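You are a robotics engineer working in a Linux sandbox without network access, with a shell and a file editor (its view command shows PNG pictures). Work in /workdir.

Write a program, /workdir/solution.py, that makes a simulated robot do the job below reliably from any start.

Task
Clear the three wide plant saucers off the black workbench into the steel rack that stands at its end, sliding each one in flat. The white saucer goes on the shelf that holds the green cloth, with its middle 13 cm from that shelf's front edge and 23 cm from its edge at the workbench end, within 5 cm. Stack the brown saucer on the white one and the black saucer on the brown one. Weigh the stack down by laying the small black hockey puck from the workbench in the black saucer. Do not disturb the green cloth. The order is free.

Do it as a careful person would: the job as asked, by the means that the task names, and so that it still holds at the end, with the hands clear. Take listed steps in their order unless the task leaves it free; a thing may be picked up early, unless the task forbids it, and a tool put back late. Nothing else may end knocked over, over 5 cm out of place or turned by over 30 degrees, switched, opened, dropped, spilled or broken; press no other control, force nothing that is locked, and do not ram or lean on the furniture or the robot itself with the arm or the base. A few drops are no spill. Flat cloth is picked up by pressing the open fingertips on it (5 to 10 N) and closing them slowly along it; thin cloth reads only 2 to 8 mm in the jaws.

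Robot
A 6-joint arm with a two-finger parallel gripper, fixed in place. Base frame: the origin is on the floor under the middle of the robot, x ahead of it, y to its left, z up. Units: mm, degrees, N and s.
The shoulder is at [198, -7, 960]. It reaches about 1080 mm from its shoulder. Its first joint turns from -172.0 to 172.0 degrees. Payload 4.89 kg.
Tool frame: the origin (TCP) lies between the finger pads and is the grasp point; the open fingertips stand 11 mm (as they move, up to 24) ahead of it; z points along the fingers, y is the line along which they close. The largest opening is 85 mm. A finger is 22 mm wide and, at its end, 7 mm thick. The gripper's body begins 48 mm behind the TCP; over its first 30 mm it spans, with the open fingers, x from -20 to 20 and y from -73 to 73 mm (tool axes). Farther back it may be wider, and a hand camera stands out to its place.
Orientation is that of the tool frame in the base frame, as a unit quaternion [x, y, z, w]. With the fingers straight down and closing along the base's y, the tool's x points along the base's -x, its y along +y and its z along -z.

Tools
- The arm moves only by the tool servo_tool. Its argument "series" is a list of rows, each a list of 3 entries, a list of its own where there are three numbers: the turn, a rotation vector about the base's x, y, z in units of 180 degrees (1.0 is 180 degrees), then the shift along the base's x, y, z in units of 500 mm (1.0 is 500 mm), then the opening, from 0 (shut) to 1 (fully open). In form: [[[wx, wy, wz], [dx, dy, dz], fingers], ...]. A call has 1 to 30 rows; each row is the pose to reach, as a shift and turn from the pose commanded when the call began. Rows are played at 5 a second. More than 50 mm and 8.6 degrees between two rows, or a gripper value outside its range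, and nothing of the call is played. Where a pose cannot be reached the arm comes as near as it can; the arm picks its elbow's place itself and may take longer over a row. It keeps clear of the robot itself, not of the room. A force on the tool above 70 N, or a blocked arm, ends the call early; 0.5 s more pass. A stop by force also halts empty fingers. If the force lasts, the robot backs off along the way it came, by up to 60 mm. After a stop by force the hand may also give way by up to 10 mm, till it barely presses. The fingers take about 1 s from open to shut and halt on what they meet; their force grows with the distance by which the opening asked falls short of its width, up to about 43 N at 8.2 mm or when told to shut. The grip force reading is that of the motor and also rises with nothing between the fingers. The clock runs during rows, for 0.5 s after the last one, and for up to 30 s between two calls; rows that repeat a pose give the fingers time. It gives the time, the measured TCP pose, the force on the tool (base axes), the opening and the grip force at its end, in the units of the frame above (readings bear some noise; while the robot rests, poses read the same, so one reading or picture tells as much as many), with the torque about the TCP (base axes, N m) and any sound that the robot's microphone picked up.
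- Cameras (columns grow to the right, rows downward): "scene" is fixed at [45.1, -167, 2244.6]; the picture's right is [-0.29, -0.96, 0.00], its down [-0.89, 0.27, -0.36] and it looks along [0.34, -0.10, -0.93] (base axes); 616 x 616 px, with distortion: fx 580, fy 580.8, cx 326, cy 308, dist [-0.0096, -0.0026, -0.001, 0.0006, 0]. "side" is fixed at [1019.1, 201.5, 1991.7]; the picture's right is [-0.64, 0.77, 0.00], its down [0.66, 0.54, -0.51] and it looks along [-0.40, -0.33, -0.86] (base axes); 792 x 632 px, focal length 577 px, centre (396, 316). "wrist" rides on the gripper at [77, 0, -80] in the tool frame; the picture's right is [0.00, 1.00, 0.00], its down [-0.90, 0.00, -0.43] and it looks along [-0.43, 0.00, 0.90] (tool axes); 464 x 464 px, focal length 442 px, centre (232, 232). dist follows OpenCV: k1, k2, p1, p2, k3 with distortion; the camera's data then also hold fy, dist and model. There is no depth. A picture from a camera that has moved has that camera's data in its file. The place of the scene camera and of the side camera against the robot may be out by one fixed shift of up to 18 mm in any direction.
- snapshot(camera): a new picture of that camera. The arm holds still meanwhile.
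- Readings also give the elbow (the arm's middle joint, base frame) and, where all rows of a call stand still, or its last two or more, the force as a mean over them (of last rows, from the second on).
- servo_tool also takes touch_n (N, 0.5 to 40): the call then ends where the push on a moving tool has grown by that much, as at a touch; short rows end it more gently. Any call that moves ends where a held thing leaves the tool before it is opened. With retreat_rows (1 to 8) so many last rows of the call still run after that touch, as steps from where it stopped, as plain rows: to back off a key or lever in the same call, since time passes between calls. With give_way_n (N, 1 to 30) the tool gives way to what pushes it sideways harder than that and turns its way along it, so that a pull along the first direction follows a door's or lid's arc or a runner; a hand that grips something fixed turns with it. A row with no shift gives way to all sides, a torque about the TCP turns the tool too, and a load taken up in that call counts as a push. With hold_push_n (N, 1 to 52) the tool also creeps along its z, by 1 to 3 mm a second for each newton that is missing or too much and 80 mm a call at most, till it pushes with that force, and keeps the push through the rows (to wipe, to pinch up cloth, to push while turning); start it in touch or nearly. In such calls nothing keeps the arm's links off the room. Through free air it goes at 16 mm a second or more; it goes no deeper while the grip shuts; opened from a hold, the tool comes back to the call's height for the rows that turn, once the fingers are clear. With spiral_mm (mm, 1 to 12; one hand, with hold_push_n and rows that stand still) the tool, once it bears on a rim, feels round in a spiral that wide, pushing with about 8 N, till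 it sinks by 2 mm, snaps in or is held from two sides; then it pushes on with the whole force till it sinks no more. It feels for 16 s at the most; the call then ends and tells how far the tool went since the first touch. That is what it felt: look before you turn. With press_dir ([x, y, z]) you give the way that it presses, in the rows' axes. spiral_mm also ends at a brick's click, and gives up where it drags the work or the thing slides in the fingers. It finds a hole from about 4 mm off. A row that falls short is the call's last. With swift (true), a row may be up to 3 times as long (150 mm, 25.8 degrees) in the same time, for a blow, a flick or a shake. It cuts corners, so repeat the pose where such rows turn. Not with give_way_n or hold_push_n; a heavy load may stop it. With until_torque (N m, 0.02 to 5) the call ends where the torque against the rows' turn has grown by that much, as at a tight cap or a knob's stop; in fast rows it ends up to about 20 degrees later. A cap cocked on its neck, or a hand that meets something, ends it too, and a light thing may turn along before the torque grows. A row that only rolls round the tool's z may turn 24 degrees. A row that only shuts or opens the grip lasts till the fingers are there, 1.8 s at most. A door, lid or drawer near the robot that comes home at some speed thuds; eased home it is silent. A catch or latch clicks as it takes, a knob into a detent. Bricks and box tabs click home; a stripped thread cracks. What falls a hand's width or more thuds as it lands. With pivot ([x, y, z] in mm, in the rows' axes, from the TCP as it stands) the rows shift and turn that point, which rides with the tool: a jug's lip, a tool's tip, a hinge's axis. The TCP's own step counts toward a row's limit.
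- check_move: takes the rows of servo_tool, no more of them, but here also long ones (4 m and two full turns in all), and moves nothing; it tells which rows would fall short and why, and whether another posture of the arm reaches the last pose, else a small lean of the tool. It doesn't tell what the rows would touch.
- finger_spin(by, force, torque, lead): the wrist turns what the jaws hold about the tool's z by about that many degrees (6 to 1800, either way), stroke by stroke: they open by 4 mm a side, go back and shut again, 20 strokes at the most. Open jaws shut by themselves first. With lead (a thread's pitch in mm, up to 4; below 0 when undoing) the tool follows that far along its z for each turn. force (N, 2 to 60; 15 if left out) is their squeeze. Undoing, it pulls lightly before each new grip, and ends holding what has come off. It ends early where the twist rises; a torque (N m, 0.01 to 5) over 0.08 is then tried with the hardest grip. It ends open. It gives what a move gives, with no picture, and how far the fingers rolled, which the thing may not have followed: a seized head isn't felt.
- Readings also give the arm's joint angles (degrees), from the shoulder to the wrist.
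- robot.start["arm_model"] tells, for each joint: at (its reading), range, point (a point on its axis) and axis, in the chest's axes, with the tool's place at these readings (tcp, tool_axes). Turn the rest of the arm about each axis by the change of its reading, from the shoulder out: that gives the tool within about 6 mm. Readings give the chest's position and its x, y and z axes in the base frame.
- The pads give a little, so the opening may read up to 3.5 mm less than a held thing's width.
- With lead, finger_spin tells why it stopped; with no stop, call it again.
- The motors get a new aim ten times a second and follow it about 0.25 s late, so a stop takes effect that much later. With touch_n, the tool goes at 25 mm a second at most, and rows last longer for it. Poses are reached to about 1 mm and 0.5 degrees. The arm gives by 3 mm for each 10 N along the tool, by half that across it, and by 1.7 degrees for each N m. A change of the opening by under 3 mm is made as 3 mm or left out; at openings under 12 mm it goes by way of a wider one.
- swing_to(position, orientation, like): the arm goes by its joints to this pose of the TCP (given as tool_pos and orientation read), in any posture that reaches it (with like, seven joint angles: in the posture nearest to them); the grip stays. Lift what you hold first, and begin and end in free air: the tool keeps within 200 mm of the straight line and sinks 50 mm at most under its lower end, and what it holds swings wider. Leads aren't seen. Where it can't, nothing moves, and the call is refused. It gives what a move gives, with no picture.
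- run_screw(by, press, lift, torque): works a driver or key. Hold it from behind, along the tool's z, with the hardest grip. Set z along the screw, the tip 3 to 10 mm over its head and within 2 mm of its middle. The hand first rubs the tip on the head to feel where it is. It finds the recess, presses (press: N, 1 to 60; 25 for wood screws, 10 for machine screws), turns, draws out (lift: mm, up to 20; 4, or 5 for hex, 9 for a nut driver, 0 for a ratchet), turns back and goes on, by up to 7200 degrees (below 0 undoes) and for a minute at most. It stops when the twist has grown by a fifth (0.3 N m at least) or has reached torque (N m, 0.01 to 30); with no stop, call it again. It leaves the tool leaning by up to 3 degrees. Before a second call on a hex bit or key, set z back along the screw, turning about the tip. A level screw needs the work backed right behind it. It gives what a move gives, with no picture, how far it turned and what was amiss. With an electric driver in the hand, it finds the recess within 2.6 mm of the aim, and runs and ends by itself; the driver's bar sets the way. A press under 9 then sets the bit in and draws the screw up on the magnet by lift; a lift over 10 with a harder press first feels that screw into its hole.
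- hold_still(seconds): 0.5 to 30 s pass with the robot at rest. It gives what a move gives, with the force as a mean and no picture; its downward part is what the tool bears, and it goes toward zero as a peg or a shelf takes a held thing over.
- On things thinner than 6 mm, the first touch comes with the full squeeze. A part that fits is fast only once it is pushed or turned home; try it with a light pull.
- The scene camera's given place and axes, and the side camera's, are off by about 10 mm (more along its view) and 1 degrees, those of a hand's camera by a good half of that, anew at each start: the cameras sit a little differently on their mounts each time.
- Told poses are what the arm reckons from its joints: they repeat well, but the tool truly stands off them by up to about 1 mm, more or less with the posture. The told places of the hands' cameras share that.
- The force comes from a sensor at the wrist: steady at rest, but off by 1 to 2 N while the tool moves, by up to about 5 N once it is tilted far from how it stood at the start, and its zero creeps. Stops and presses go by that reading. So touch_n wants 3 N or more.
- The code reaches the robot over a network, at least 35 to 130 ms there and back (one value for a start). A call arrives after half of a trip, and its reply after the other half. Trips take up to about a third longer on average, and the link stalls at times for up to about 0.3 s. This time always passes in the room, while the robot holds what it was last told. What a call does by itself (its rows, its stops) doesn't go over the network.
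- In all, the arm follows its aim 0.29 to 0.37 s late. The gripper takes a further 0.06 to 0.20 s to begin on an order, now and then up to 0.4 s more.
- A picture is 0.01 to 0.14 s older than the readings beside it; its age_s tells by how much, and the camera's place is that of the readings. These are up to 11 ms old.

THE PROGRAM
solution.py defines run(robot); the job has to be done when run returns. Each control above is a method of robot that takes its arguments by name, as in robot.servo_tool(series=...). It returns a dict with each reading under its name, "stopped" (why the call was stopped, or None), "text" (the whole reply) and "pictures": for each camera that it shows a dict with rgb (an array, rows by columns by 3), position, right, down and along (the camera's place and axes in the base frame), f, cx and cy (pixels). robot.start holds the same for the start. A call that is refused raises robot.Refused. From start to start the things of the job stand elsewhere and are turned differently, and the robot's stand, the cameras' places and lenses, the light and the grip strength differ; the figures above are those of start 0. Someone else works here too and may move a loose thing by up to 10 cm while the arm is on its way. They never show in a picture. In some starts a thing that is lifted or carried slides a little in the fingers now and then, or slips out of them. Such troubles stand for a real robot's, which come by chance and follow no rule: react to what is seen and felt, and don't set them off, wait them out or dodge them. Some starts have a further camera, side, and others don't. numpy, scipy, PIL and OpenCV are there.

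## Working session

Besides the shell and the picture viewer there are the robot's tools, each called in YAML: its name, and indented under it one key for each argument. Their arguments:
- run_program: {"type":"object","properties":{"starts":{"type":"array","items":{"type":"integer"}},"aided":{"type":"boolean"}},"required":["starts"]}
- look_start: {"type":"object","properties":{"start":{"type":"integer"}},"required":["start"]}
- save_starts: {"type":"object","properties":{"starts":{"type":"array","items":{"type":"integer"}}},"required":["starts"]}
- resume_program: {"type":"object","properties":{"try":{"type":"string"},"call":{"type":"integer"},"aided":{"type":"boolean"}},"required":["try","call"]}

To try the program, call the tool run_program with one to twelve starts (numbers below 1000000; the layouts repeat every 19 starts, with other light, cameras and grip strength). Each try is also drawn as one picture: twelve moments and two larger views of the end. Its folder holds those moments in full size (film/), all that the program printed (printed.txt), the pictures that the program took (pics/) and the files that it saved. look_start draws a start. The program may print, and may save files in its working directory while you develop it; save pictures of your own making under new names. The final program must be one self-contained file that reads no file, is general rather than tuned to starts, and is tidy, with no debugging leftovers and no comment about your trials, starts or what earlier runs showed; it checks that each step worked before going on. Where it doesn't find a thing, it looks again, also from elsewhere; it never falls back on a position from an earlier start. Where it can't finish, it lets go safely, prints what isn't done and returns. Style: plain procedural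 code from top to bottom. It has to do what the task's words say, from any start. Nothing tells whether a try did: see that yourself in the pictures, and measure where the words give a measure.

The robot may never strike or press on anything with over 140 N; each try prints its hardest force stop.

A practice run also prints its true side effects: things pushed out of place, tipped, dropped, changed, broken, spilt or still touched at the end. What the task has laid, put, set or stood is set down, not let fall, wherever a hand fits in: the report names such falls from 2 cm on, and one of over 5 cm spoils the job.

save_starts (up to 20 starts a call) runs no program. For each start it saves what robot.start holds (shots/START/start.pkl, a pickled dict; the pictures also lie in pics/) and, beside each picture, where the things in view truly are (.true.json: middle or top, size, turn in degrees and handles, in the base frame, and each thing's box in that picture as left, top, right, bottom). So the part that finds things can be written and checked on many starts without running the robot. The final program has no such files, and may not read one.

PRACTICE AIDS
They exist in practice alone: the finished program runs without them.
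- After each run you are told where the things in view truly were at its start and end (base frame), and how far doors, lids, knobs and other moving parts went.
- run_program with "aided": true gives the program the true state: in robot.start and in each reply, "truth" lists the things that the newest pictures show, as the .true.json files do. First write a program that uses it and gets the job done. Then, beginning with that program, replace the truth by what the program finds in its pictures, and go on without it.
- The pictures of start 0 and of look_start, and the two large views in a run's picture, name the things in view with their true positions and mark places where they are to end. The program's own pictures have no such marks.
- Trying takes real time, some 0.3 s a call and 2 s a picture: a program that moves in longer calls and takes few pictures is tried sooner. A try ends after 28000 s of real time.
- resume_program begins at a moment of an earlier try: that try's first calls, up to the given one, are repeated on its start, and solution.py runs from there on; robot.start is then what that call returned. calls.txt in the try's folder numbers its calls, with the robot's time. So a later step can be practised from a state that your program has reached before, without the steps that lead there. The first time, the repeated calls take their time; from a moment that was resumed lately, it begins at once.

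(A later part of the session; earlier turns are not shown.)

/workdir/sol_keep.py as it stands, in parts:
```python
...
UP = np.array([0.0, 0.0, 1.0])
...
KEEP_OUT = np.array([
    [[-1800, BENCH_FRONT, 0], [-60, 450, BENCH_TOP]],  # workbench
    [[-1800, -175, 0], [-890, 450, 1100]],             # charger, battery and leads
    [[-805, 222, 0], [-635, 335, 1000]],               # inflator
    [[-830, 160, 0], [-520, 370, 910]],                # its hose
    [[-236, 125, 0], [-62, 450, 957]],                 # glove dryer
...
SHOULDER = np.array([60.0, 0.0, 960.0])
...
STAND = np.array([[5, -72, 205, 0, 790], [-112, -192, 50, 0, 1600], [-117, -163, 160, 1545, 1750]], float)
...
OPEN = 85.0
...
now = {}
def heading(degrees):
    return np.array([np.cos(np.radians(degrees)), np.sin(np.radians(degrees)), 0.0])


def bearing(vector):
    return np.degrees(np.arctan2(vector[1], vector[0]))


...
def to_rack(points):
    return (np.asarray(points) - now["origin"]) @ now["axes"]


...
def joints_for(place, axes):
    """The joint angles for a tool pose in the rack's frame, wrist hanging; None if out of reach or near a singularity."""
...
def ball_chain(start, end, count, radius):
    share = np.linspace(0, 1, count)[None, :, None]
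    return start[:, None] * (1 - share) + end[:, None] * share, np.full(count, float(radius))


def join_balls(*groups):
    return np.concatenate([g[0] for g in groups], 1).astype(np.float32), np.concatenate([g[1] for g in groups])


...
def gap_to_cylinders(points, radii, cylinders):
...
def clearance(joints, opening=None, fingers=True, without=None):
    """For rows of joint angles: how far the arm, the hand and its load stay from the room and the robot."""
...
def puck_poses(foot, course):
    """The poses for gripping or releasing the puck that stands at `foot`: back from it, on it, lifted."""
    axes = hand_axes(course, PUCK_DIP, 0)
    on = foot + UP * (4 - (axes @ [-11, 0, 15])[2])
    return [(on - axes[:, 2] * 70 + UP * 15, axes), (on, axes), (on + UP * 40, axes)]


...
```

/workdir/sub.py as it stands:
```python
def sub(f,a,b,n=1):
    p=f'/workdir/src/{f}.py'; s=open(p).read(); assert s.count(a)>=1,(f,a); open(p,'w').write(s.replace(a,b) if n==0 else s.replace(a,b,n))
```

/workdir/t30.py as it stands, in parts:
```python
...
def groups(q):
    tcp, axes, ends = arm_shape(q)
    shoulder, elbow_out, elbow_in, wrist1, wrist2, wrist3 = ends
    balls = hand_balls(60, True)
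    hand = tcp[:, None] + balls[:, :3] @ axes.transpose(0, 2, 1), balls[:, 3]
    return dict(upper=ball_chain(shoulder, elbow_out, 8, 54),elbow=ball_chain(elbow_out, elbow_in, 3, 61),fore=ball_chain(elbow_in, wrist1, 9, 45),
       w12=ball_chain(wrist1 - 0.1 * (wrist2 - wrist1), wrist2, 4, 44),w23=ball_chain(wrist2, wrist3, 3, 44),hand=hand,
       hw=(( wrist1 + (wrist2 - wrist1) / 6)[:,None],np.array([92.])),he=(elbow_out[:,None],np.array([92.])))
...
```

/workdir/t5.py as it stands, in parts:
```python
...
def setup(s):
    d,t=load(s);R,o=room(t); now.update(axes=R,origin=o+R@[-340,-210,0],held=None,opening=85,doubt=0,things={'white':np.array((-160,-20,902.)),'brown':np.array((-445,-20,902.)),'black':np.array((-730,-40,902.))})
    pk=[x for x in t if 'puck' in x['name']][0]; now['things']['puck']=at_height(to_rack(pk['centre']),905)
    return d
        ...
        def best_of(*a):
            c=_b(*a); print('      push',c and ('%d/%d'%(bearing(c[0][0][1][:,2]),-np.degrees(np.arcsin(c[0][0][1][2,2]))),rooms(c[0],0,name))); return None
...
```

```bash
cd /workdir && cat src/4_see.py; cat t30.py; cat t5.py; cat sm.py; cat sub.py
```

```text
# ---------------------------------------------------------------- seeing the room

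def tidy_picture(reply, camera):
    return {key: np.array(reply["pictures"][camera][key])
            for key in ("rgb", "position", "right", "down", "along", "f", "cx", "cy")}


def project(picture, points):
    """The pixels (column, row) at which points of the base frame appear."""
    ray = (np.asarray(points) - picture["position"]) @ np.column_stack([picture[k] for k in ("right", "down", "along")])
    return ray[..., :2] / np.maximum(ray[..., 2:], 1) * picture["f"] + [picture["cx"], picture["cy"]]


def rays(picture, pixels):
    """The directions, in the base frame, in which pixels look."""
    x, y = np.moveaxis((pixels - np.array([picture["cx"], picture["cy"]])) / picture["f"], -1, 0)[..., None]
    return x * picture["right"] + y * picture["down"] + picture["along"]


def surface_kinds(picture):
    """Sort the pixels of a fixed camera into dark, light, red, wood and blue (0 to 4); 5 is the rest and the robot."""
    rgb = cv2.GaussianBlur(picture["rgb"], (0, 0), 1).astype(np.float32)
    grey = rgb.min(2)
    rgb /= np.median(rgb[grey >= np.percentile(grey, 85)], axis=0)
    hue, purity, value = cv2.split(cv2.cvtColor(rgb, cv2.COLOR_RGB2HSV))
    red, wood, blue = ((np.abs((hue - middle + 180) % 360 - 180) < 16) & (purity > 0.3) & (value > 0.3)
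                       for middle in (352, 34, 218))
    kinds = np.select([red, wood, blue, value < 0.48, purity < 0.3], [2, 3, 4, 0, 1], 5).astype(np.uint8)
    tcp, _, ends = arm_shape(now["joints"])
    arm = np.vstack([SHOULDER, *ends, tcp])
    limbs = [(start, end, 75) for start, end in zip(arm, arm[1:])]
    limbs += [([x, y, foot], [x, y, top], radius) for x, y, radius, foot, top in STAND]
    for start, end, radius in limbs:
        for point in np.linspace(start, end, 20):
            size = radius * picture["f"] / max((point - picture["position"]) @ picture["along"], 100)
            cv2.circle(kinds, np.clip(project(picture, point), -2000, 2000).astype(int).tolist(), int(size), 5, -1)
    return kinds


def surfaces_met(eye, directions, pose):
    """Which of the surfaces each ray meets, with the arm at (x, y, turn) in the rack's frame."""
    turn = Rotation.from_euler("z", -pose[2], degrees=True).as_matrix().astype(np.float32)
    eye, inverse = np.float32(turn @ (eye - at_height(SHOULDER, 0)) + [*pose[:2], 0]), 1 / (turn @ directions)
    nearest, met = np.full(inverse.shape[1], np.inf), np.zeros(inverse.shape[1], int)
    for index, (*corners, _) in enumerate(SURFACES):
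        low, high = ((np.float32(corner) - eye)[:, None] * inverse for corner in corners)
        enter, leave = np.minimum(low, high).max(0), np.maximum(low, high).min(0)
        hit = (enter < leave) & (enter > 0) & (enter < nearest)
        nearest[hit], met[hit] = enter[hit], index
    return met


def room_match(views, pose):
    """How likely the pixels of the views are, with the arm at (x, y, turn) in the rack's frame."""
    odds = np.log([shares for *_, shares in SURFACES])
    return sum(odds[surfaces_met(eye, directions, pose), kinds].sum() for eye, directions, kinds in views)


def set_frame(x, y, turn):
    """Place the rack's frame so that the arm's first axis stands at (x, y) in it."""
    now["axes"] = Rotation.from_euler("z", turn, degrees=True).as_matrix()
    now["origin"] = at_height(SHOULDER, 0) - now["axes"] @ [x, y, 0]


def guess_frame(pictures):
    """Find the rack's frame roughly, by matching the furniture with the pictures of the fixed cameras."""
    def views(stride):
        for picture, kinds in seen:
            rows, columns = np.nonzero(kinds < 5)
            pixels = np.column_stack([columns, rows])[::stride]
            yield picture["position"], np.float32(rays(picture, pixels).T), kinds[rows, columns][::stride]

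    seen = [(picture, surface_kinds(picture)) for picture in pictures]
    few, many = list(views(401)), list(views(37))
    poses = itertools.product(range(-700, 301, 125), range(-900, -299, 120), range(0, 360, 12))
    pose = np.array(max(poses, key=lambda pose: room_match(few, pose)), float)
    for size in (60, 40, 25, 15, 10, 6, 4):
        steps = np.array(list(itertools.product((0, -1, 1), repeat=3))) * [size, size, size / 10]
        for _ in range(5):
            step = max(steps, key=lambda step: room_match(many, pose + step))
            pose += step
            if not step.any():
                break
    set_frame(*pose)


# ---------------------------------------------------------------- seeing with the wrist camera

def remounted(picture, mount):
    """The picture with its camera shifted (mm) and turned (degrees) along and about the camera's own axes."""
    axes = np.column_stack([picture["right"], picture["down"], picture["along"]])
    right, down, along = (axes @ Rotation.from_rotvec(mount[3:], degrees=True).as_matrix()).T
    return {**picture, "position": picture["position"] + axes @ mount[:3], "right": right, "down": down, "along": along}


def shades(picture):
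    """The picture as logarithms of brightness, redness and yellowness."""
    sharp, soft = (np.log(cv2.GaussianBlur(np.float32(picture["rgb"]), (0, 0), blur) + 6) for blur in (0.8, 1.6))
    return np.dstack([sharp.mean(2), soft[..., 0] - soft[..., 1], soft[..., 1] - soft[..., 2]])


def sample(image, picture, points):
    """The image's values at points of the rack's frame; NaN outside the picture."""
    pixels = np.float32(project(picture, to_base(points))).reshape(len(points), -1, 2)
    values = cv2.remap(image, pixels, None, cv2.INTER_LINEAR, borderValue=(np.nan,) * 4)
    return values.reshape(points.shape[:-1] + image.shape[2:])


def unlike(one, other):
    return np.linalg.norm((one - other) * np.float32([1, 2.5, 2.5]), axis=-1)


def on_level(picture, pixels, heights):
    """Where, in the base frame, pixels meet the given heights."""
    ways = rays(picture, pixels)
    return picture["position"] + ways * ((heights - picture["position"][2]) / ways[:, 2])[:, None]


def trace_edge(picture, points, outward, reach, change):
    """Move points along `outward` to where the picture changes most; gives those that lie on a clear edge.

    `change` rates the step from the shades inside an edge to those outside it.
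    """
    offsets = np.arange(-reach - 2, reach + 2.1, 0.5)
    profiles = sample(shades(picture), picture, points[:, None] + offsets[:, None] * outward[:, None])
    steps = np.nan_to_num(change(profiles[:, :-8], profiles[:, 8:]))
    best = steps.argmax(1)
    clear = (steps.max(1) > 0.1) & (best > 0) & (best < steps.shape[1] - 1) & np.isfinite(profiles).all((1, 2))
    return (points + offsets[4 + best, None] * outward)[clear]


def shelf_edges(count):
    """Points on the front, end and back edge of the shelf's board, and the outward direction at each."""
    sides = ((50, INSET), (620, INSET), -90), ((INSET, 50), (INSET, 370), 180), ((50, 408), (620, 408), 90)
    points = [np.linspace(at_height(start, SHELF_TOP), at_height(end, SHELF_TOP), count) for start, end, _ in sides]
    return np.vstack(points), np.repeat([heading(side[2]) for side in sides], count, 0)


def mean_at(image, picture, points, poses):
    """The image's mean over points of the rack's frame, for each shift and turn (x, y, degrees) of that frame."""
    turns = Rotation.from_euler("z", poses[:, 2:], degrees=True).as_matrix()
    moved = points @ turns.transpose(0, 2, 1) + poses[:, None] * [1, 1, 0]
    return np.nan_to_num(sample(image, picture, moved), nan=0.5).mean(1)


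def move_frame(x, y, turn):
    now["origin"] = to_base([x, y, 0])
    now["axes"] = now["axes"] @ Rotation.from_euler("z", turn, degrees=True).as_matrix()


def fit_shelf(picture):
    """Set the rack's frame by the board that holds the green cloth; gives the points seen on its front and end edge."""
    _, redness, yellowness = cv2.split(shades(picture))
    board, cloth = np.clip(yellowness * 5 - 0.75, 0, 1), np.float32((redness < -0.2) & (yellowness > 0.15))
    points, outward = shelf_edges(20)
    inside = np.array(list(itertools.product(range(60, 621, 40), range(30, 391, 40), [SHELF_TOP])))
    pose = np.zeros(3)
    for size, span in ((16, 10), (6, 4), (2, 4)):
        poses = pose + np.array(list(itertools.product(range(-span, span + 1), repeat=3))) * [size, size, size / 16]
        band = outward * (size / 2 + 3)
        inner, outer, middle = (mean_at(board, picture, part, poses) for part in (points - band, points + band, inside))
        pose, score = poses[(inner - outer + middle).argmax()], (inner - outer + middle).max()
    trace("shelf", pose, score * 100, mean_at(cloth, picture, inside, pose[None]) * 100)
    if score < 1.1 or cloth.mean() < 0.003:
        return np.zeros((0, 3))
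    move_frame(*pose)
    found = trace_edge(picture, *shelf_edges(50), 6, lambda inner, outer: (inner - outer)[..., 2])
    return found[found[:, 1] < 390]


def bench_back(picture):
    """The points seen on the edge where the dark bench meets the light wall."""
    points = np.linspace([-660, BENCH_BACK, BENCH_TOP], [-260, BENCH_BACK, BENCH_TOP], 40)
    return trace_edge(picture, points, np.tile(heading(90), (40, 1)), 30, lambda inner, outer: (outer - inner)[..., 0] - 0.3)


def ring(count):
    return np.array([heading(angle) for angle in np.arange(count) * 360 / count])


def grid_around(place, reach):
    steps = np.arange(-reach, reach + 1, 4.0)
    return place + np.array(list(itertools.product(steps, steps, [0])))


def outline(picture, top, radius, count):
    """The outline of a disc as seen, from the middle of its top, and the outward directions; the puck shows its wall."""
    outward = ring(count)
    wall = (outward @ (to_rack(picture["position"]) - top) > radius) & (radius < RIM / 2)
    return outward * radius - PUCK_THICK * wall[:, None] * UP, outward


def in_line(picture, points, tops, margin):
    """Which points lie, as the camera sees it, within `margin` of one of the saucers at `tops` or inside it."""
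    eye, inside = to_rack(picture["position"]), np.zeros(points.shape[:-1], bool)
    for top in tops:
        spots = eye + (points - eye) * (top[2] - eye[2]) / (points[..., 2:] - eye[2])
        inside |= np.linalg.norm(spots - top, axis=-1) < RIM_SEEN + margin
    return inside


def discs(picture, around, reach, radius, slack=2, under=()):
    """The evenly coloured discs whose tops lie level with `around` and within `reach` of it, the clearest first.

    Gives for each the middle of its top, its shade and the points seen on its outline.
    Edges count less where they may belong to one of the saucers `under` the disc.
    """
    image, band, tops = shades(picture), 3 + radius / 30, grid_around(around, reach)
    rim, outward = outline(picture, around, radius, 48)
    shade = np.median(np.nan_to_num(sample(image, picture, tops[:, None] + ring(12) * radius * 0.6)), 1)
    inner, outer = (unlike(sample(image, picture, tops[:, None] + rim + outward * d), shade[:, None]) for d in (-band, band))
    scores = np.nan_to_num(np.clip((outer - inner) / (0.25 + inner), -0.3, 1))
    scores = np.mean(scores * (1 - 0.5 * in_line(picture, tops[:, None] + rim, under, band)), 1)
    sizes = [-np.inf, -np.inf, radius - slack], [np.inf, np.inf, radius + slack]
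    while scores.max() > 0.3:
        best = scores.argmax()
        circle = np.append(tops[best, :2], radius)
        for search in (2 * band, 4):
            top = at_height(circle, around[2])
            rim, outward = outline(picture, top, circle[2], 120)
            found = trace_edge(picture, top + rim, outward, search,
                               lambda inner, outer: unlike(outer, shade[best]) - unlike(inner, shade[best]))
            weights = 1 - 0.9 * in_line(picture, found, under, 4)
            circle = least_squares(lambda circle: (np.linalg.norm(found[:, :2] - circle[:2], axis=1) - circle[2]) * weights,
                                   circle, loss="cauchy", bounds=sizes).x
        found = found[np.abs(np.linalg.norm(found[:, :2] - circle[:2], axis=1) - circle[2]) < 2.5]
        now["dbg"] = scores[best], len(found), circle[2]
        if len(found) > (0.35 if radius > RIM / 2 else 0.5) * len(rim):
            yield at_height(circle, around[2]), shade[best], found
        scores[np.linalg.norm(tops - tops[best], axis=1) < radius / 2] = 0


def calibrate(edges, rims):
    """Fit the camera's seat on the hand and the rack's frame to what was seen from several sides.

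    `edges` holds (picture, points in the base frame) for the furniture's edges, `rims` a list of such for each saucer.
    """
    def spots(sighting, mount):
        picture, points = sighting
        return to_rack(on_level(remounted(picture, mount), project(picture, points), points[:, 2]))

    def misfits(values):
        mount, pose, middles = values[:6], values[6:9], values[9:].reshape(-1, 2)
        turn = Rotation.from_euler("z", pose[2], degrees=True).as_matrix()
        x, y, _ = ((np.vstack([spots(sighting, mount) for sighting in edges]) - pose * [1, 1, 0]) @ turn).T
        parts = [mount / [4, 4, 9, 0.6, 0.6, 0.6], np.where(x < -100, y - BENCH_BACK, np.minimum(x, y) - INSET) / 3]
        parts += [(np.linalg.norm(spots(sighting, mount)[:, :2] - middle, axis=1) - RIM_SEEN) / 2
                  for middle, sightings in zip(middles, rims) for sighting in sightings]
        return np.concatenate(parts)

    values = np.concatenate([np.zeros(9), *[to_rack(sightings[0][1]).mean(0)[:2] for sightings in rims]])
    for loss in ("linear", "soft_l1"):
        values = least_squares(misfits, values, loss=loss, f_scale=0.5).x
    now["mount"] = values[:6]
    move_frame(*values[6:9])


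# ---------------------------------------------------------------- finding things

def find_rack(robot):
    """Find the rack's frame with the wrist camera; gives the sightings of the shelf's edges, none if it is not seen."""
    edges = []
    for course, distance, x in ((52, 600, 150), (50, 520, 110), (36, 600, 150), (66, 520, 220), (50, 560, -20)):
        picture = look_at(robot, np.array([x, 130, SHELF_TOP]), course, 46, distance)
        found = fit_shelf(picture) if picture else np.zeros((0, 3))
        if np.sum(found[:, 0] < 20) > 15 and np.sum(found[:, 1] < 20) > 15:
            edges.append((picture, to_base(found)))
            now["doubt"] = 15
            if len(edges) == 2:
                break
    return edges


def find_workplace(robot):
    """Find the rack and the saucers, and learn how the wrist camera sits; tell whether the rack was found."""
    fixed = [name for name in ("scene", "side") if name in robot.start["pictures"]]
    guess_frame([tidy_picture(robot.start, name) for name in fixed])
    edges = find_rack(robot)
    if not edges:
        guess_frame([tidy_picture(robot.snapshot(camera=name), name) for name in fixed])
        edges = find_rack(robot)
    if not edges:
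        return False
    pictures, saucers = [], []
    for x, course, distance, roll in ((-250, 80, 540, 70), (-450, 110, 400, -70), (-600, 100, 560, 0)):
        spot = np.array([x, 0, BENCH_TOP + THICK])
        picture = look_at(robot, spot, course, 62, distance, roll)
        if not picture:
            continue
        pictures.append((picture, spot))
        edges.append((picture, to_base(bench_back(picture))))
        for top, shade, rim in discs(picture, spot, 240, RIM_SEEN, slack=8):
            if all(np.linalg.norm(top - saucer[0]) > 30 for saucer in saucers):
                saucers.append((top, shade, []))
            min(saucers, key=lambda saucer: np.linalg.norm(top - saucer[0]))[2].append((picture, to_base(rim)))
    calibrate(edges, [sightings for *_, sightings in saucers])
    now["doubt"] = 0
    redness = [shade[1] for _, shade, _ in saucers if colour_of(shade) != "white"]
    if redness and np.ptp(redness) > 0.1:
        now["tint"] = (min(redness) + max(redness)) / 2 + 0.02
    for picture, spot in pictures:
        note_saucers(remounted(picture, now["mount"]), spot, 240)
    trace("workplace", now["mount"], now["things"], np.array(redness) * 100, frame_error())
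    return True


def colour_of(shade):
    return "white" if shade[0] > 4.7 else "brown" if shade[1] > now["tint"] else "black"


def note_saucers(picture, around, reach):
    """Keep the places of the saucers that lie level with `around`; gives their colours."""
    seen = {}
    under = [top for top in now["things"].values() if abs(around[2] - THICK - top[2]) < 1]
    for top, shade, _ in discs(picture, around, reach, RIM_SEEN, under=under):
        seen.setdefault(colour_of(shade), top)
        trace("  saw", colour_of(shade), top, np.array(shade) * 100, np.array(now["dbg"]) * [100, 1, 1], "err", thing_error(colour_of(shade), top))
    now["things"].update(seen)
    return list(seen)


def bench_spots(name, rows, height):
    """Where to look for a thing: where it was last seen on the bench, then all over the bench."""
    spots = [np.array([x, y, height]) for y in rows for x in (-220, -450, -700)]
    last = now["things"].pop(name, None)
    return spots if last is None or last[2] > SHELF_TOP else [last, *sorted(spots, key=lambda s: np.linalg.norm(s - last))]


def find_saucer(robot, name):
    """Look for a saucer on the bench; tell whether it was seen."""
    now["tag"] = "bench " + name
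    for spot in bench_spots(name, (-20, 150), BENCH_TOP + THICK):
        picture = look_at(robot, spot - [0, 20, 0], 90, 72, 500)
        if picture and name in note_saucers(picture, spot, 200):
            return True
    return False


def look_in_rack(robot, spot):
    """Pictures of a spot in the rack, from one side after another."""
    for course, slope, distance in ((75, 50, 420), (60, 42, 500), (90, 44, 460)):
        picture = look_at(robot, spot - [10, 25, 0], course, slope, distance)
        if picture:
            yield picture


def find_in_rack(robot, name, target):
    """Look for a saucer in the rack, level with `target`; tell whether it was seen."""
    now["tag"] = "rack " + name
    return any(name in note_saucers(picture, target, 180) for picture in look_in_rack(robot, target))


def note_puck(picture, around):
    """Keep the puck's place if it is seen level with `around`: a disc that is darker than what it lies on."""
    for top, shade, _ in discs(picture, around, 200, PUCK_RADIUS + 1):
        ground = sample(shades(picture), picture, top + ring(24) * 75)
        trace("  puck?", top, shade * 100, np.nanmedian(ground[:, 0]) * 100, np.array(now["dbg"]) * [100, 1, 1], "err", thing_error("puck", top))
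        on_bench = top[1] > BENCH_FRONT and not np.all((top > KEEP_OUT[:, 0]) & (top < KEEP_OUT[:, 1]), 1).any()
        if on_bench and shade[0] < np.nanmedian(ground[:, 0]) - 0.3:
            now["things"]["puck"] = top
            return True
    return False


def find_puck(robot):
    """Look for the puck on the bench; tell whether it was seen."""
    now["tag"] = "puck"
    for spot in bench_spots("puck", (240, 0), BENCH_TOP + PUCK_THICK):
        picture = look_at(robot, spot, 90, 58, 500)
        if picture and note_puck(picture, spot):
            return True
    return False


def find_puck_on(robot, saucer):
    """Look for the puck in the black saucer, where only its dark wall stands out for sure; tell whether it was seen."""
    feet = grid_around(saucer, 72)
    feet = feet[np.linalg.norm(feet - saucer, axis=1) < 72]
    for picture in look_in_rack(robot, saucer):
        near = bearing(to_rack(picture["position"]) - saucer)
        arc = np.array([heading(near + angle) for angle in range(-60, 61, 12)])
        wall, lid, ground = (sample(shades(picture)[..., 0], picture, feet[:, None] + part)
                             for part in (arc * PUCK_RADIUS + UP * 8, arc * 28 + UP * PUCK_THICK, arc * 65))
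        scores = np.nan_to_num(np.median(lid - wall, 1) + np.median(ground - wall, 1))
        trace("  puck on", scores.max() * 100, feet[scores.argmax()])
        if scores.max() > 0.9:
            now["things"]["puck"] = feet[scores.argmax()] + UP * PUCK_THICK
            return True
    return False
exec(open('t24.py').read().split("if __name__")[0])
import pickle,glob,collections
from scipy.optimize import differential_evolution
lim,ok=[[27.4,-41.3,138.6,7.2,-93.8,89.8],[-132.,-37.7,137.9,-4.5,-46.8,71.5]],[]
for f in sorted(glob.glob('runs/*/probe.pkl'))[1:]:
  P=pickle.load(open(f,'rb')); print(f,collections.Counter(p[2] for p in P))
  for steps,k,why,deg in P:
    if k is None: ok.append(steps[-1])
    elif 'body' in why and k>4:
        d=steps[k]-steps[k-1]; lim.append(steps[k]-d*min(1,deg/abs(d[0]))); ok.append(steps[k-1])
lim=np.array(lim); ok=np.array(ok); print(len(lim),len(ok))
def groups(q):
    tcp, axes, ends = arm_shape(q)
    shoulder, elbow_out, elbow_in, wrist1, wrist2, wrist3 = ends
    balls = hand_balls(60, True)
    hand = tcp[:, None] + balls[:, :3] @ axes.transpose(0, 2, 1), balls[:, 3]
    return dict(upper=ball_chain(shoulder, elbow_out, 8, 54),elbow=ball_chain(elbow_out, elbow_in, 3, 61),fore=ball_chain(elbow_in, wrist1, 9, 45),
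       w12=ball_chain(wrist1 - 0.1 * (wrist2 - wrist1), wrist2, 4, 44),w23=ball_chain(wrist2, wrist3, 3, 44),hand=hand,
       hw=(( wrist1 + (wrist2 - wrist1) / 6)[:,None],np.array([92.])),he=(elbow_out[:,None],np.array([92.])))
G=groups(lim); O=groups(ok)
for c,cn in ((STAND[1:2],'pole'),(STAND[2:],'head')):
    g=np.array([gap_to_cylinders(*v,c) for v in G.values()]); a=np.array([gap_to_cylinders(*v,STAND[1:]) for v in G.values()]).min(0)
    for i,n in enumerate(G):
        m=np.isclose(g[i],a)
        if m.any(): print(cn,n,m.sum(),np.percentile(a[m],[0,10,50,90,100]))
a=np.array([gap_to_cylinders(*v,STAND[1:]) for v in G.values()]).min(0)
for j,x in sorted(zip(lim.round().tolist(),a),key=lambda t:-t[1])[:12]: print(j,round(x),np.array(arm_shape(np.array(j))[2])[[2,3],0].round().tolist())
import time,sys
exec(''.join(open('src/'+f).read() for f in ('1_head.py','2_arm.py','3_move.py','5_job.py')))
from dev import load,room
np.set_printoptions(precision=0,suppress=True,linewidth=200)
def trace(*a): pass
def setup(s):
    d,t=load(s);R,o=room(t); now.update(axes=R,origin=o+R@[-340,-210,0],held=None,opening=85,doubt=0,things={'white':np.array((-160,-20,902.)),'brown':np.array((-445,-20,902.)),'black':np.array((-730,-40,902.))})
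    pk=[x for x in t if 'puck' in x['name']][0]; now['things']['puck']=at_height(to_rack(pk['centre']),905)
    return d
def show(r):
    if r is None: return 'NO ROUTE'
    st=np.vstack([joint_steps(p,q) for p,q in zip(r,r[1:])])
    return 'legs %d gap %d zmax %d irregular %d elbow %d len %d dip %d'%(len(r)-1,clearance(st).min(),arm_shape(st)[0][:,2].max(),(~regular(st)).sum(),st[:,2].max(),len(st),np.degrees(np.abs(arm_shape(st)[1][:,2,2]).max()))
if __name__=='__main__':
  for s in map(int,sys.argv[1:]):
    setup(s); print('layout',s)
    rooms=lambda P,op,n:[int(clearance(joints_for(*p),op,k==0,n if k else None)[0]) for k,p in enumerate(P)]
    for level,name in enumerate(COLOURS):
        now.update(held=None,opening=85,width=85); t=time.time()
        c=choose_pinch(name)
        if c is None: print(' no pinch',name); continue
        P,seat=c; now['things'][name]=seat; r0=rooms(P,36,name); a=joints_for(*P[3])
        now.update(held=name,opening=0,width=22); target=at_height(GOAL,SHELF_TOP+THICK*(level+1))
        l=choose_landing(target,level)
        if l is None: print(' no landing',name); continue
        r=find_route(a,joints_for(*l[0][0]),0)
        print('  ',name,'%d/%d'%(bearing(P[1][1][:,2]),bearing(P[2][1][:,2])),seat[:2],r0,'land %d'%bearing(l[0][0][1][:,2]),l[1][:2],rooms(l[0],30,None),show(r),'%.1fs'%(time.time()-t))
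        now['things'][name]=l[1]; now.update(held=None,opening=0,width=0)
        class Stop(Exception): pass
        def set_jaws(*a): raise Stop
        _b=best_of
        def best_of(*a):
            c=_b(*a); print('      push',c and ('%d/%d'%(bearing(c[0][0][1][:,2]),-np.degrees(np.arcsin(c[0][0][1][2,2]))),rooms(c[0],0,name))); return None
        push(None,name,target); best_of=_b
        now['things'][name]=target
    now.update(held=None,width=85); foot=now['things']['puck']-UP*25
    P=best_of([(abs(course - 90) / 10, puck_poses(foot, course)) for course in range(20, 151, 5)], OPEN, "puck")[0]; r0=rooms(P,85,'puck')
    now.update(held='puck',width=69); top=now['things']['black']
    L=best_of([(short + abs(course - 70) / 10, puck_poses(top - heading(course) * short, course)[::-1]) for course, short in itertools.product(range(42, 100, 3), (0, 10, 20))], OPEN, "black")[0]
    print('   puck %d'%bearing(P[0][1][:,2]),r0,'land %d'%bearing(L[0][1][:,2]),rooms(L,85,'black'),show(find_route(joints_for(*P[2]),joints_for(*L[0]),0)))
# summary of the last N runs: only the unusual lines
import sys,glob,re,numpy as np
for d in sorted(glob.glob('/workdir/runs/*/'))[-int(sys.argv[1]):]:
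    try: L=open(d+'log.txt').read().splitlines()
    except Exception: print(d,'no log'); continue
    n=lambda k: sum(1 for l in L if re.match(r'\d+ \d+s '+k,l))
    fe=[l for l in L if ' workplace ' in l]
    print('==',d.split('/')[2+1],'L%d'%(int(d.split('start')[1][:-1])%19),'drag',n('drag [wb]'),'pinched',n('pinched'),'low',n('lowered'),'push',n('push'),'grip',n('puck gr'),'frame',fe[0].split('} ')[1] if fe else None,'|',L[-2].split(' ',1)[1],L[-1].split('END')[-1].replace("'",'').replace(', ',','))
    prev=''
    for l in L:
        t=l.split(' ',2)[2].strip(); show=False
        if re.match(r'#(short|stopped|touch|tilt|in hand|moved cloth)|refused|off route|no route',t): show=True
        if t.startswith('#moved') and not re.match(r'(drag touch|push|puck\?)',prev): show=True
        if t.startswith('#moved') and prev.startswith('push') :
            a=[np.array(x.split(),float) for x in re.findall(r'\[([^\]]*)\]',t)]
            if np.linalg.norm(a[0]-a[1])>85 or (t.split()[1]!=prev.split()[1] and np.linalg.norm(a[0]-a[1])>8): show=True
        if t.startswith('lifted') and abs(float(t.split()[-1]))>40: show=True
        if t.startswith('lowered'):
            a=np.array(re.findall(r'\[([^\]]*)\]',t)[0].split(),float); show=abs(a[2])>2.5
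        if 'err [' in t:
            a=np.array(t.split('err [')[1][:-1].split(),float); show=np.abs(a).max()>8
        if not t.startswith('#'): prev=t
        if show: print('    ',re.sub(r'\s+',' ',l).replace('servo_tool ','')[:170])
def sub(f,a,b,n=1):
    p=f'/workdir/src/{f}.py'; s=open(p).read(); assert s.count(a)>=1,(f,a); open(p,'w').write(s.replace(a,b) if n==0 else s.replace(a,b,n))
```

```bash
cd /workdir && python3 t30.py 2>&1 | tail -30; sed -i 's/now.update(axes=R,/now.update(dead_ends=[],axes=R,/' t5.py; time python3 t5.py 7 11 12 2>&1 | tail -40
```

```text
runs/015_start8/probe.pkl Counter({"the arm would meet the robot's body": 158, None: 42})
runs/023_start83/probe.pkl Counter({"the arm would meet the robot's body": 160})
318 358
pole elbow 47 [-33.7 -27.9 -12.9   5.4  25.8]
pole fore 128 [-13.6 -12.8  -7.5  13.1  16.8]
pole hand 4 [-26.  -26.  -19.4 -12.6 -12.5]
pole hw 98 [-10.8  -8.1  -2.    5.9   9. ]
pole he 4 [-13.9 -13.9 -12.6 -11.3 -11.2]
head fore 2 [-3.8 -2.   5.  12.1 13.9]
head hw 35 [-24.  -15.5  -2.2  12.   18.5]
[50.0, -17.0, 123.0, -4.0, -83.0, 6.0] 26 [[-25.0, -91.0, 1366.0], [217.0, 198.0, 1258.0]]
[-72.0, -19.0, 81.0, -58.0, -90.0, 49.0] 19 [[24.0, 134.0, 1362.0], [131.0, -195.0, 1546.0]]
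[-74.0, -16.0, 78.0, -32.0, -103.0, 61.0] 18 [[34.0, 115.0, 1369.0], [130.0, -218.0, 1553.0]]
[-108.0, 23.0, 120.0, 47.0, -65.0, 60.0] 17 [[15.0, -160.0, 1351.0], [-58.0, -384.0, 1038.0]]
[-107.0, 4.0, 71.0, -28.0, -65.0, 51.0] 16 [[58.0, -30.0, 1384.0], [-53.0, -392.0, 1485.0]]
[-109.0, 3.0, 75.0, -33.0, -124.0, 74.0] 16 [[59.0, -23.0, 1384.0], [-65.0, -386.0, 1466.0]]
[-109.0, 19.0, 110.0, 35.0, -55.0, 44.0] 15 [[22.0, -133.0, 1362.0], [-78.0, -421.0, 1115.0]]
[41.0, -19.0, 80.0, -50.0, -78.0, 70.0] 15 [[-49.0, -85.0, 1362.0], [210.0, 139.0, 1552.0]]
[-109.0, 18.0, 90.0, -0.0, -105.0, 22.0] 14 [[24.0, -126.0, 1364.0], [-98.0, -479.0, 1243.0]]
[-109.0, 23.0, 80.0, -52.0, -102.0, 16.0] 14 [[13.0, -159.0, 1351.0], [-112.0, -520.0, 1263.0]]
[-109.0, 17.0, 86.0, -41.0, -42.0, 77.0] 14 [[26.0, -120.0, 1366.0], [-98.0, -481.0, 1278.0]]
[-99.0, 7.0, 59.0, -40.0, -66.0, 34.0] 14 [[59.0, -52.0, 1382.0], [3.0, -406.0, 1541.0]]
layout 7
   white 51/51 [-160.  -71.] [22, 32, 37, 40] land 42 [214.  53.] [27, 31, 60, 60] legs 4 gap 24 zmax 1070 irregular 0 elbow 154 len 84 dip 0 1.9s
      push ('38/59', [19, 20, 23, 27])
   brown 87/87 [-445.  -45.] [22, 57, 44, 47] land 45 [220.  68.] [29, 22, 51, 51] legs 4 gap 24 zmax 1100 irregular 0 elbow 150 len 95 dip 0 2.1s
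      push ('42/59', [14, 13, 22, 21])
   black 93/93 [-730.  -45.] [22, 37, 44, 47] land 48 [212.  76.] [28, 24, 44, 46] legs 4 gap 14 zmax 1119 irregular 0 elbow 144 len 112 dip 0 2.6s
      push ('39/14', [20, 20, 43, 46])
   puck 85 [41, 13, 35] land 69 [19, 33, 21] legs 4 gap 19 zmax 1135 irregular 0 elbow 115 len 81 dip 20
layout 11
   white 85/72 [-160.  -52.] [28, 41, 40, 40] land 42 [214.  53.] [27, 31, 29, 68] legs 7 gap 14 zmax 1141 irregular 0 elbow 154 len 152 dip 20 4.0s
      push ('38/59', [20, 20, 18, 27])
   brown 102/102 [-445.  -48.] [22, 45, 44, 47] land 45 [220.  68.] [29, 22, 36, 65] legs 5 gap 23 zmax 1129 irregular 0 elbow 140 len 156 dip 20 4.1s
      push ('42/59', [19, 19, 16, 36])
   black 108/108 [-730.  -52.] [22, 41, 44, 46] land 45 [220.  67.] [30, 27, 61, 66] legs 6 gap 12 zmax 1120 irregular 0 elbow 141 len 167 dip 20 4.3s
      push ('42/59', [18, 18, 14, 36])
   puck 80 [41, 13, 36] land 72 [20, 35, 33] legs 5 gap 20 zmax 1139 irregular 0 elbow 132 len 109 dip 20
layout 12
   white 51/51 [-160.  -71.] [22, 32, 37, 40] land 42 [214.  53.] [27, 31, 60, 60] legs 4 gap 24 zmax 1070 irregular 0 elbow 154 len 84 dip 0 2.0s
      push ('38/59', [19, 20, 23, 27])
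   brown 87/87 [-445.  -45.] [22, 57, 44, 47] land 45 [220.  68.] [29, 22, 51, 51] legs 4 gap 24 zmax 1100 irregular 0 elbow 150 len 95 dip 0 2.1s
      push ('42/59', [14, 13, 22, 21])
   black 93/93 [-730.  -45.] [22, 37, 44, 47] land 48 [212.  76.] [28, 24, 44, 46] legs 4 gap 14 zmax 1119 irregular 0 elbow 144 len 112 dip 0 2.5s
      push ('39/14', [20, 20, 43, 46])
   puck 90 [41, 13, 47] land 69 [19, 33, 21] legs 5 gap 19 zmax 1132 irregular 0 elbow 112 len 82 dip 20
real	0m31.124s
user	0m31.191s
sys	0m0.100s
```

```bash
cd /workdir && cat > t31.py <<'EOF'
exec(open('t30.py').read().split("G=groups(lim)")[0])
from scipy.optimize import least_squares
G=groups(lim); O=groups(ok)
names=list(G)
def gaps(Gr,v,detail=False):
    cyl=np.array([[v[0],v[1],v[2],0,1600],[v[3],v[4],v[5],v[6],1750]])
    g=np.array([gap_to_cylinders(Gr[n][0],Gr[n][1]+e,cyl) for n,e in zip(names,v[7:])])
    return g if detail else g.min(0)
v0=np.array([-112,-192,50,-117,-163,160,1545]+[0]*8,float)
for k in range(6):
    r=least_squares(lambda v:np.concatenate([gaps(G,v),(v-v0)/15]),v0+np.random.default_rng(k).normal(0,8,15)*(k>0),loss='soft_l1',f_scale=5)
    g=gaps(G,r.x); print(r.cost.round(),r.x.round(),np.percentile(g,[0,5,50,95,100]).round())
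    d=gaps(G,r.x,True)
for i,n in enumerate(names):
    m=d.argmin(0)==i
    if m.any(): print(n,m.sum(),np.percentile(g[m],[0,10,50,90,100]).round())
EOF
python3 t31.py
```

```text
runs/015_start8/probe.pkl Counter({"the arm would meet the robot's body": 158, None: 42})
runs/023_start83/probe.pkl Counter({"the arm would meet the robot's body": 160})
318 358
6198.0 [-117. -189.  -25. -206. -133.  183. 1595.   97.   60.   75.    0.   -0.   35.   77.    0.] [-39.  -8.  -0.  18.  41.]
6198.0 [-117. -189.  -25. -206. -133.  183. 1595.   97.   60.   75.    0.   -0.   35.   77.    0.] [-39.  -8.  -0.  18.  41.]
6188.0 [-117. -189.  -26. -207. -133.  183. 1596.   -0.   61.   76.    0.   -0.   36.   78.   60.] [-39.  -8.  -0.  18.  41.]
6184.0 [-117. -188.  -29. -208. -132.  181. 1598.   -0.    0.   80.    0.   -0.   39.   82.   63.] [-39.  -8.  -0.  18.  42.]
6337.0 [ -96. -175.   53. -138.  -31.  175. 1443.    0.  -28.  -12.   -2.    0.  -24.  -35.  -31.] [-26. -11.   0.  16.  25.]
6184.0 [-117. -188.  -28. -208. -132.  182. 1598.    0.   -0.   79.   -0.   -0.   38.   81.   62.] [-39.  -8.  -0.  18.  42.]
fore 169 [-13.  -8.  -2.  18.  42.]
hand 1 [0. 0. 0. 0. 0.]
hw 144 [-39.  -7.  -0.   8.  18.]
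he 4 [-1. -1. -0.  1.  2.]
```

```bash
cd /workdir && cp -r src src_bak4 && python3 - <<'EOF'
from sub import sub
sub('2_arm','''    housings = ball_chain(wrist1 + (wrist2 - wrist1) / 6, elbow_out, 2, 92)
    gap = np.minimum(gap, gap_to_cylinders(*join_balls((points, radii), housings), STAND))''',
'''    # Near its own stand, the robot counts the forearm and the joints' housings as thicker than they are.
    thick = ball_chain(wrist1 + (wrist2 - wrist1) / 6, elbow_out, 2, 96), ball_chain(elbow_in, wrist1, 9, 57)
    gap = np.minimum(gap, gap_to_cylinders(*join_balls((points, radii), *thick), STAND))''')
EOF
time python3 t5.py 7 11 0 1 2 3 4 5 6 8 9 10 2>&1 | grep -v push | cut -c1-170
```

```text
layout 7
   white 51/51 [-160.  -71.] [22, 32, 37, 40] land 42 [214.  53.] [27, 31, 48, 48] legs 4 gap 24 zmax 1063 irregular 0 elbow 154 len 85 dip 0 2.1s
   brown 87/87 [-445.  -45.] [22, 57, 44, 47] land 45 [220.  68.] [29, 22, 39, 39] legs 4 gap 24 zmax 1092 irregular 0 elbow 150 len 95 dip 0 2.2s
   black 93/93 [-730.  -45.] [22, 37, 44, 47] land 42 [217.  68.] [30, 21, 54, 54] legs 5 gap 14 zmax 1116 irregular 0 elbow 144 len 112 dip 0 2.4s
   puck 85 [41, 13, 35] land 69 [19, 33, 19] legs 5 gap 19 zmax 1132 irregular 0 elbow 112 len 90 dip 20
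layout 11
   white 85/72 [-160.  -52.] [28, 41, 40, 40] land 42 [214.  53.] [27, 31, 29, 68] legs 7 gap 14 zmax 1133 irregular 0 elbow 154 len 152 dip 20 4.1s
   brown 102/102 [-445.  -48.] [22, 45, 44, 47] land 45 [220.  68.] [29, 22, 36, 65] legs 5 gap 23 zmax 1113 irregular 0 elbow 140 len 162 dip 20 4.4s
   black 108/108 [-730.  -52.] [22, 41, 44, 46] land 45 [220.  67.] [30, 27, 61, 66] legs 6 gap 12 zmax 1120 irregular 0 elbow 141 len 167 dip 20 4.4s
   puck 80 [41, 13, 36] land 69 [17, 35, 30] legs 5 gap 17 zmax 1140 irregular 0 elbow 130 len 113 dip 20
layout 0
   white 63/63 [-160.  -59.] [22, 40, 42, 44] land 48 [207.  60.] [27, 35, 64, 64] legs 6 gap 20 zmax 1105 irregular 0 elbow 153 len 102 dip 0 1.7s
   brown 90/90 [-445.  -44.] [22, 61, 43, 46] land 51 [216.  76.] [28, 24, 54, 54] legs 4 gap 24 zmax 1116 irregular 0 elbow 144 len 110 dip 0 2.2s
   black 99/99 [-730.  -47.] [22, 44, 44, 47] land 51 [215.  75.] [28, 29, 53, 53] legs 4 gap 13 zmax 1111 irregular 0 elbow 143 len 128 dip 0 2.6s
   puck 70 [41, 13, 25] land 72 [20, 35, 38] legs 6 gap 20 zmax 1134 irregular 0 elbow 117 len 96 dip 20
layout 1
   white 69/69 [-160.  -54.] [22, 88, 43, 46] land 75 [218.  85.] [27, 44, 79, 79] legs 4 gap 17 zmax 1077 irregular 0 elbow 153 len 121 dip 0 2.3s
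   brown 90/90 [-445.  -44.] [22, 69, 43, 46] land 75 [217.  81.] [27, 46, 79, 79] legs 4 gap 24 zmax 1090 irregular 0 elbow 151 len 128 dip 0 2.5s
   black 96/96 [-730.  -46.] [22, 43, 44, 47] land 75 [217.  80.] [28, 46, 79, 79] legs 5 gap 14 zmax 1113 irregular 0 elbow 150 len 148 dip 0 2.5s
   puck 90 [41, 13, 53] land 78 [21, 35, 74] legs 6 gap 21 zmax 1132 irregular 0 elbow 109 len 99 dip 20
layout 2
   white 59/59 [-160.  -62.] [22, 73, 41, 43] land 51 [212.  64.] [27, 37, 57, 58] legs 4 gap 23 zmax 1084 irregular 0 elbow 150 len 94 dip 0 2.3s
   brown 90/90 [-445.  -44.] [22, 98, 43, 46] land 51 [216.  76.] [28, 24, 61, 62] legs 4 gap 24 zmax 1091 irregular 0 elbow 152 len 87 dip 0 1.9s
   black 93/93 [-730.  -45.] [22, 43, 44, 47] land 51 [215.  75.] [28, 29, 61, 62] legs 4 gap 14 zmax 1110 irregular 0 elbow 141 len 114 dip 0 2.4s
   puck 65 [41, 13, 26] land 72 [19, 35, 39] legs 5 gap 19 zmax 1136 irregular 0 elbow 109 len 87 dip 20
layout 3
   white 63/63 [-160.  -59.] [22, 77, 42, 44] land 75 [218.  85.] [27, 44, 79, 79] legs 5 gap 20 zmax 1104 irregular 0 elbow 150 len 114 dip 0 1.9s
   brown 90/90 [-445.  -44.] [22, 80, 44, 46] land 75 [217.  81.] [27, 46, 79, 79] legs 5 gap 24 zmax 1110 irregular 0 elbow 149 len 125 dip 0 2.2s
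   black 96/96 [-730.  -46.] [22, 43, 44, 47] land 75 [217.  80.] [28, 46, 79, 79] legs 4 gap 14 zmax 1115 irregular 0 elbow 145 len 135 dip 0 2.7s
   puck 85 [41, 13, 44] land 75 [21, 35, 74] legs 5 gap 21 zmax 1134 irregular 0 elbow 114 len 99 dip 20
layout 4
   white 63/63 [-160.  -59.] [22, 77, 42, 44] land 75 [218.  85.] [27, 44, 79, 79] legs 5 gap 20 zmax 1104 irregular 0 elbow 150 len 114 dip 0 2.0s
   brown 90/90 [-445.  -44.] [22, 80, 44, 46] land 75 [217.  81.] [27, 46, 79, 79] legs 5 gap 24 zmax 1110 irregular 0 elbow 149 len 125 dip 0 2.3s
   black 96/96 [-730.  -46.] [22, 43, 44, 47] land 75 [217.  80.] [28, 46, 79, 79] legs 4 gap 14 zmax 1115 irregular 0 elbow 145 len 135 dip 0 2.6s
   puck 65 [41, 13, 26] land 75 [21, 35, 74] legs 5 gap 21 zmax 1136 irregular 0 elbow 114 len 101 dip 20
layout 5
   white 69/69 [-160.  -54.] [22, 88, 43, 46] land 75 [218.  85.] [27, 44, 79, 79] legs 4 gap 17 zmax 1077 irregular 0 elbow 153 len 121 dip 0 2.3s
   brown 90/90 [-445.  -44.] [22, 69, 43, 46] land 75 [217.  81.] [27, 46, 79, 79] legs 4 gap 24 zmax 1090 irregular 0 elbow 151 len 128 dip 0 2.6s
   black 96/96 [-730.  -46.] [22, 43, 44, 47] land 75 [217.  80.] [28, 46, 79, 79] legs 5 gap 14 zmax 1113 irregular 0 elbow 150 len 148 dip 0 2.7s
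   puck 90 [41, 13, 53] land 78 [21, 35, 74] legs 6 gap 21 zmax 1139 irregular 0 elbow 117 len 115 dip 20
layout 6
   white 63/63 [-160.  -59.] [22, 40, 42, 44] land 48 [207.  60.] [27, 35, 64, 64] legs 6 gap 20 zmax 1105 irregular 0 elbow 153 len 102 dip 0 1.8s
   brown 90/90 [-445.  -44.] [22, 61, 43, 46] land 51 [216.  76.] [28, 24, 54, 54] legs 4 gap 24 zmax 1116 irregular 0 elbow 144 len 110 dip 0 2.3s
   black 99/99 [-730.  -47.] [22, 44, 44, 47] land 51 [215.  75.] [28, 29, 53, 53] legs 4 gap 13 zmax 1111 irregular 0 elbow 143 len 128 dip 0 2.8s
   puck 70 [41, 13, 24] land 72 [20, 35, 38] legs 6 gap 20 zmax 1135 irregular 0 elbow 120 len 103 dip 20
layout 8
   white 54/54 [-160.  -68.] [22, 82, 38, 41] land 48 [207.  60.] [27, 35, 52, 51] legs 4 gap 24 zmax 1063 irregular 0 elbow 152 len 73 dip 0 2.0s
   brown 87/87 [-445.  -45.] [22, 98, 44, 47] land 51 [216.  76.] [28, 24, 44, 43] legs 4 gap 24 zmax 1090 irregular 0 elbow 151 len 84 dip 0 2.0s
   black 90/90 [-730.  -44.] [22, 41, 44, 46] land 51 [215.  75.] [28, 29, 43, 43] legs 4 gap 15 zmax 1106 irregular 0 elbow 140 len 104 dip 0 2.4s
   puck 55 [15, 13, 14] land 72 [21, 35, 27] legs 4 gap 12 zmax 1132 irregular 0 elbow 109 len 87 dip 20
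layout 9
   white 63/63 [-160.  -59.] [22, 40, 42, 44] land 48 [207.  60.] [27, 35, 64, 64] legs 6 gap 20 zmax 1105 irregular 0 elbow 153 len 102 dip 0 1.8s
   brown 90/90 [-445.  -44.] [22, 61, 43, 46] land 51 [216.  76.] [28, 24, 54, 54] legs 4 gap 24 zmax 1116 irregular 0 elbow 144 len 110 dip 0 2.3s
   black 99/99 [-730.  -47.] [22, 44, 44, 47] land 51 [215.  75.] [28, 29, 53, 53] legs 4 gap 13 zmax 1111 irregular 0 elbow 143 len 128 dip 0 2.7s
   puck 90 [41, 13, 49] land 72 [20, 35, 38] legs 6 gap 20 zmax 1136 irregular 0 elbow 117 len 91 dip 20
layout 10
   white 63/63 [-160.  -59.] [22, 77, 42, 44] land 75 [218.  85.] [27, 44, 79, 79] legs 5 gap 20 zmax 1104 irregular 0 elbow 150 len 114 dip 0 2.0s
   brown 90/90 [-445.  -44.] [22, 80, 44, 46] land 75 [217.  81.] [27, 46, 79, 79] legs 5 gap 24 zmax 1110 irregular 0 elbow 149 len 125 dip 0 2.3s
   black 96/96 [-730.  -46.] [22, 43, 44, 47] land 75 [217.  80.] [28, 46, 79, 79] legs 4 gap 14 zmax 1115 irregular 0 elbow 145 len 135 dip 0 2.7s
   puck 90 [41, 13, 53] land 75 [21, 35, 74] legs 5 gap 21 zmax 1133 irregular 0 elbow 122 len 94 dip 20
real	1m45.716s
user	1m45.698s
sys	0m0.180s
```

```bash
cd /workdir && cat > t32.py <<'EOF'
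import sys
src=sys.argv[1]
exec(open('t5.py').read().split("if __name__")[0].replace("'src/'","'%s/'"%src))
for s in range(19):
    setup(s); now['things']={'puck':now['things']['puck']}; p0=now['things']['puck'].copy(); now.update(held=None,width=85)
    out=[]
    for d in [(0,0)]+[tuple(100*heading(a)[:2]) for a in range(0,360,45)]:
        top=p0+[*d,0]; now['things']['puck']=top
        inside=(np.linalg.norm(np.maximum(np.maximum(KEEP_OUT[2:6,0,:2]-top[:2],top[:2]-KEEP_OUT[2:6,1,:2]),0),axis=1)<20).any() or top[1]>385
        c=best_of([(abs(course - 90) / 10, puck_poses(top-UP*25, course)) for course in range(20, 151, 5)], OPEN, "puck")
        out.append(('x' if inside else '')+('--' if c is None else '%d:%d'%(round(bearing(c[0][0][1][:,2])),min(clearance(joints_for(*c[0][k]),85,k==0,'puck' if k else None)[0] for k in (0,2)))))
    print(s,to_rack(SHOULDER)[:2],p0[:2],' '.join(out))
EOF
python3 t32.py src_bak4; python3 t32.py src
```

```text
0 [-163. -528.] [-319.  248.] 70:25 x-- x-- 65:30 90:41 90:41 90:41 70:31 x--
1 [-128. -578.] [-368.  270.] 90:41 -- 65:8 90:41 100:35 130:33 95:33 90:41 65:8
2 [-213. -578.] [-315.  225.] 65:26 x-- x-- 65:26 90:41 90:41 90:41 70:41 x55:7
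3 [-170. -560.] [-348.  287.] 85:41 x-- -- x85:41 90:41 110:34 90:41 85:41 --
4 [-170. -560.] [-315.  283.] 65:26 x-- x-- 70:21 90:41 90:41 90:41 70:21 x--
5 [-128. -578.] [-388.  305.] 90:41 -- 80:16 x-- -- -- 120:33 90:41 70:23
6 [-163. -528.] [-318.  302.] 70:24 x-- x-- x65:28 90:41 90:41 90:41 70:24 x--
7 [-262. -528.] [-340.  247.] 85:35 x-- -- 85:35 90:41 100:35 90:41 80:41 --
8 [-262. -578.] [-294.  231.] 55:14 x-- x-- 55:14 90:41 90:41 90:41 60:36 x--
9 [-163. -528.] [-359.  299.] 90:41 -- -- x90:41 95:40 125:36 90:38 90:41 --
10 [-170. -560.] [-393.  188.] 90:41 -- 70:29 90:41 130:36 135:34 90:41 90:41 75:41
11 [ -62. -427.] [-337.  303.] 80:36 x-- -- x80:36 90:41 100:37 90:41 80:36 --
12 [-262. -528.] [-417.  245.] 90:41 60:32 85:41 90:41 150:19 x-- 110:33 90:41 85:41
13 [-170. -560.] [-327.  290.] 70:33 x-- -- x75:30 90:41 90:39 90:41 70:33 --
14 [-213. -578.] [-294.  186.] 60:9 x-- x-- 60:9 90:41 90:41 90:41 90:41 x75:33
15 [-213. -578.] [-365.  286.] 90:41 -- 60:9 x90:41 95:35 130:35 95:35 90:41 60:9
16 [-220. -560.] [-309.  257.] 65:20 x-- x-- 60:24 90:41 90:41 90:41 65:23 x--
17 [-128. -578.] [-369.  325.] 90:41 -- x-- x-- x-- 130:33 100:35 90:41 65:8
18 [-170. -560.] [-402.  285.] 90:41 65:13 65:41 90:41 130:30 x-- 140:37 90:41 70:38
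0 [-163. -528.] [-319.  248.] 70:25 x-- x-- 65:30 90:41 90:41 90:41 70:31 x--
1 [-128. -578.] [-368.  270.] 90:41 -- 65:8 90:41 100:35 130:33 95:33 90:41 65:8
2 [-213. -578.] [-315.  225.] 65:26 x-- x-- 65:26 90:41 90:41 90:41 70:41 x55:7
3 [-170. -560.] [-348.  287.] 85:41 x-- -- x85:41 90:41 110:34 90:41 85:41 --
4 [-170. -560.] [-315.  283.] 65:26 x-- x-- 70:21 90:41 90:41 90:41 70:21 x--
5 [-128. -578.] [-388.  305.] 90:41 -- 80:16 x-- -- -- 120:33 90:41 70:23
6 [-163. -528.] [-318.  302.] 70:24 x-- x-- x65:28 90:41 90:41 90:41 70:24 x--
7 [-262. -528.] [-340.  247.] 85:35 x-- -- 85:35 90:41 100:35 90:41 80:41 --
8 [-262. -578.] [-294.  231.] 55:14 x-- x-- 55:14 90:41 90:41 90:41 60:36 x--
9 [-163. -528.] [-359.  299.] 90:41 -- -- x90:41 95:40 125:36 90:38 90:41 --
10 [-170. -560.] [-393.  188.] 90:41 -- 70:29 90:41 130:36 135:34 90:41 90:41 75:41
11 [ -62. -427.] [-337.  303.] 80:36 x-- -- x80:36 90:41 100:37 90:41 80:36 --
12 [-262. -528.] [-417.  245.] 90:41 60:32 85:41 90:41 150:19 x-- 110:33 90:41 85:41
13 [-170. -560.] [-327.  290.] 70:33 x-- -- x75:30 90:41 90:39 90:41 70:33 --
14 [-213. -578.] [-294.  186.] 60:9 x-- x-- 60:9 90:41 90:41 90:41 90:41 x75:33
15 [-213. -578.] [-365.  286.] 90:41 -- 60:9 x90:41 95:35 130:35 95:35 90:41 60:9
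16 [-220. -560.] [-309.  257.] 65:20 x-- x-- 60:24 90:41 90:41 90:41 65:23 x--
17 [-128. -578.] [-369.  325.] 90:41 -- x-- x-- x-- 130:33 100:35 90:41 65:8
18 [-170. -560.] [-402.  285.] 90:41 65:13 65:41 90:41 130:30 x-- 140:37 90:41 70:38
```

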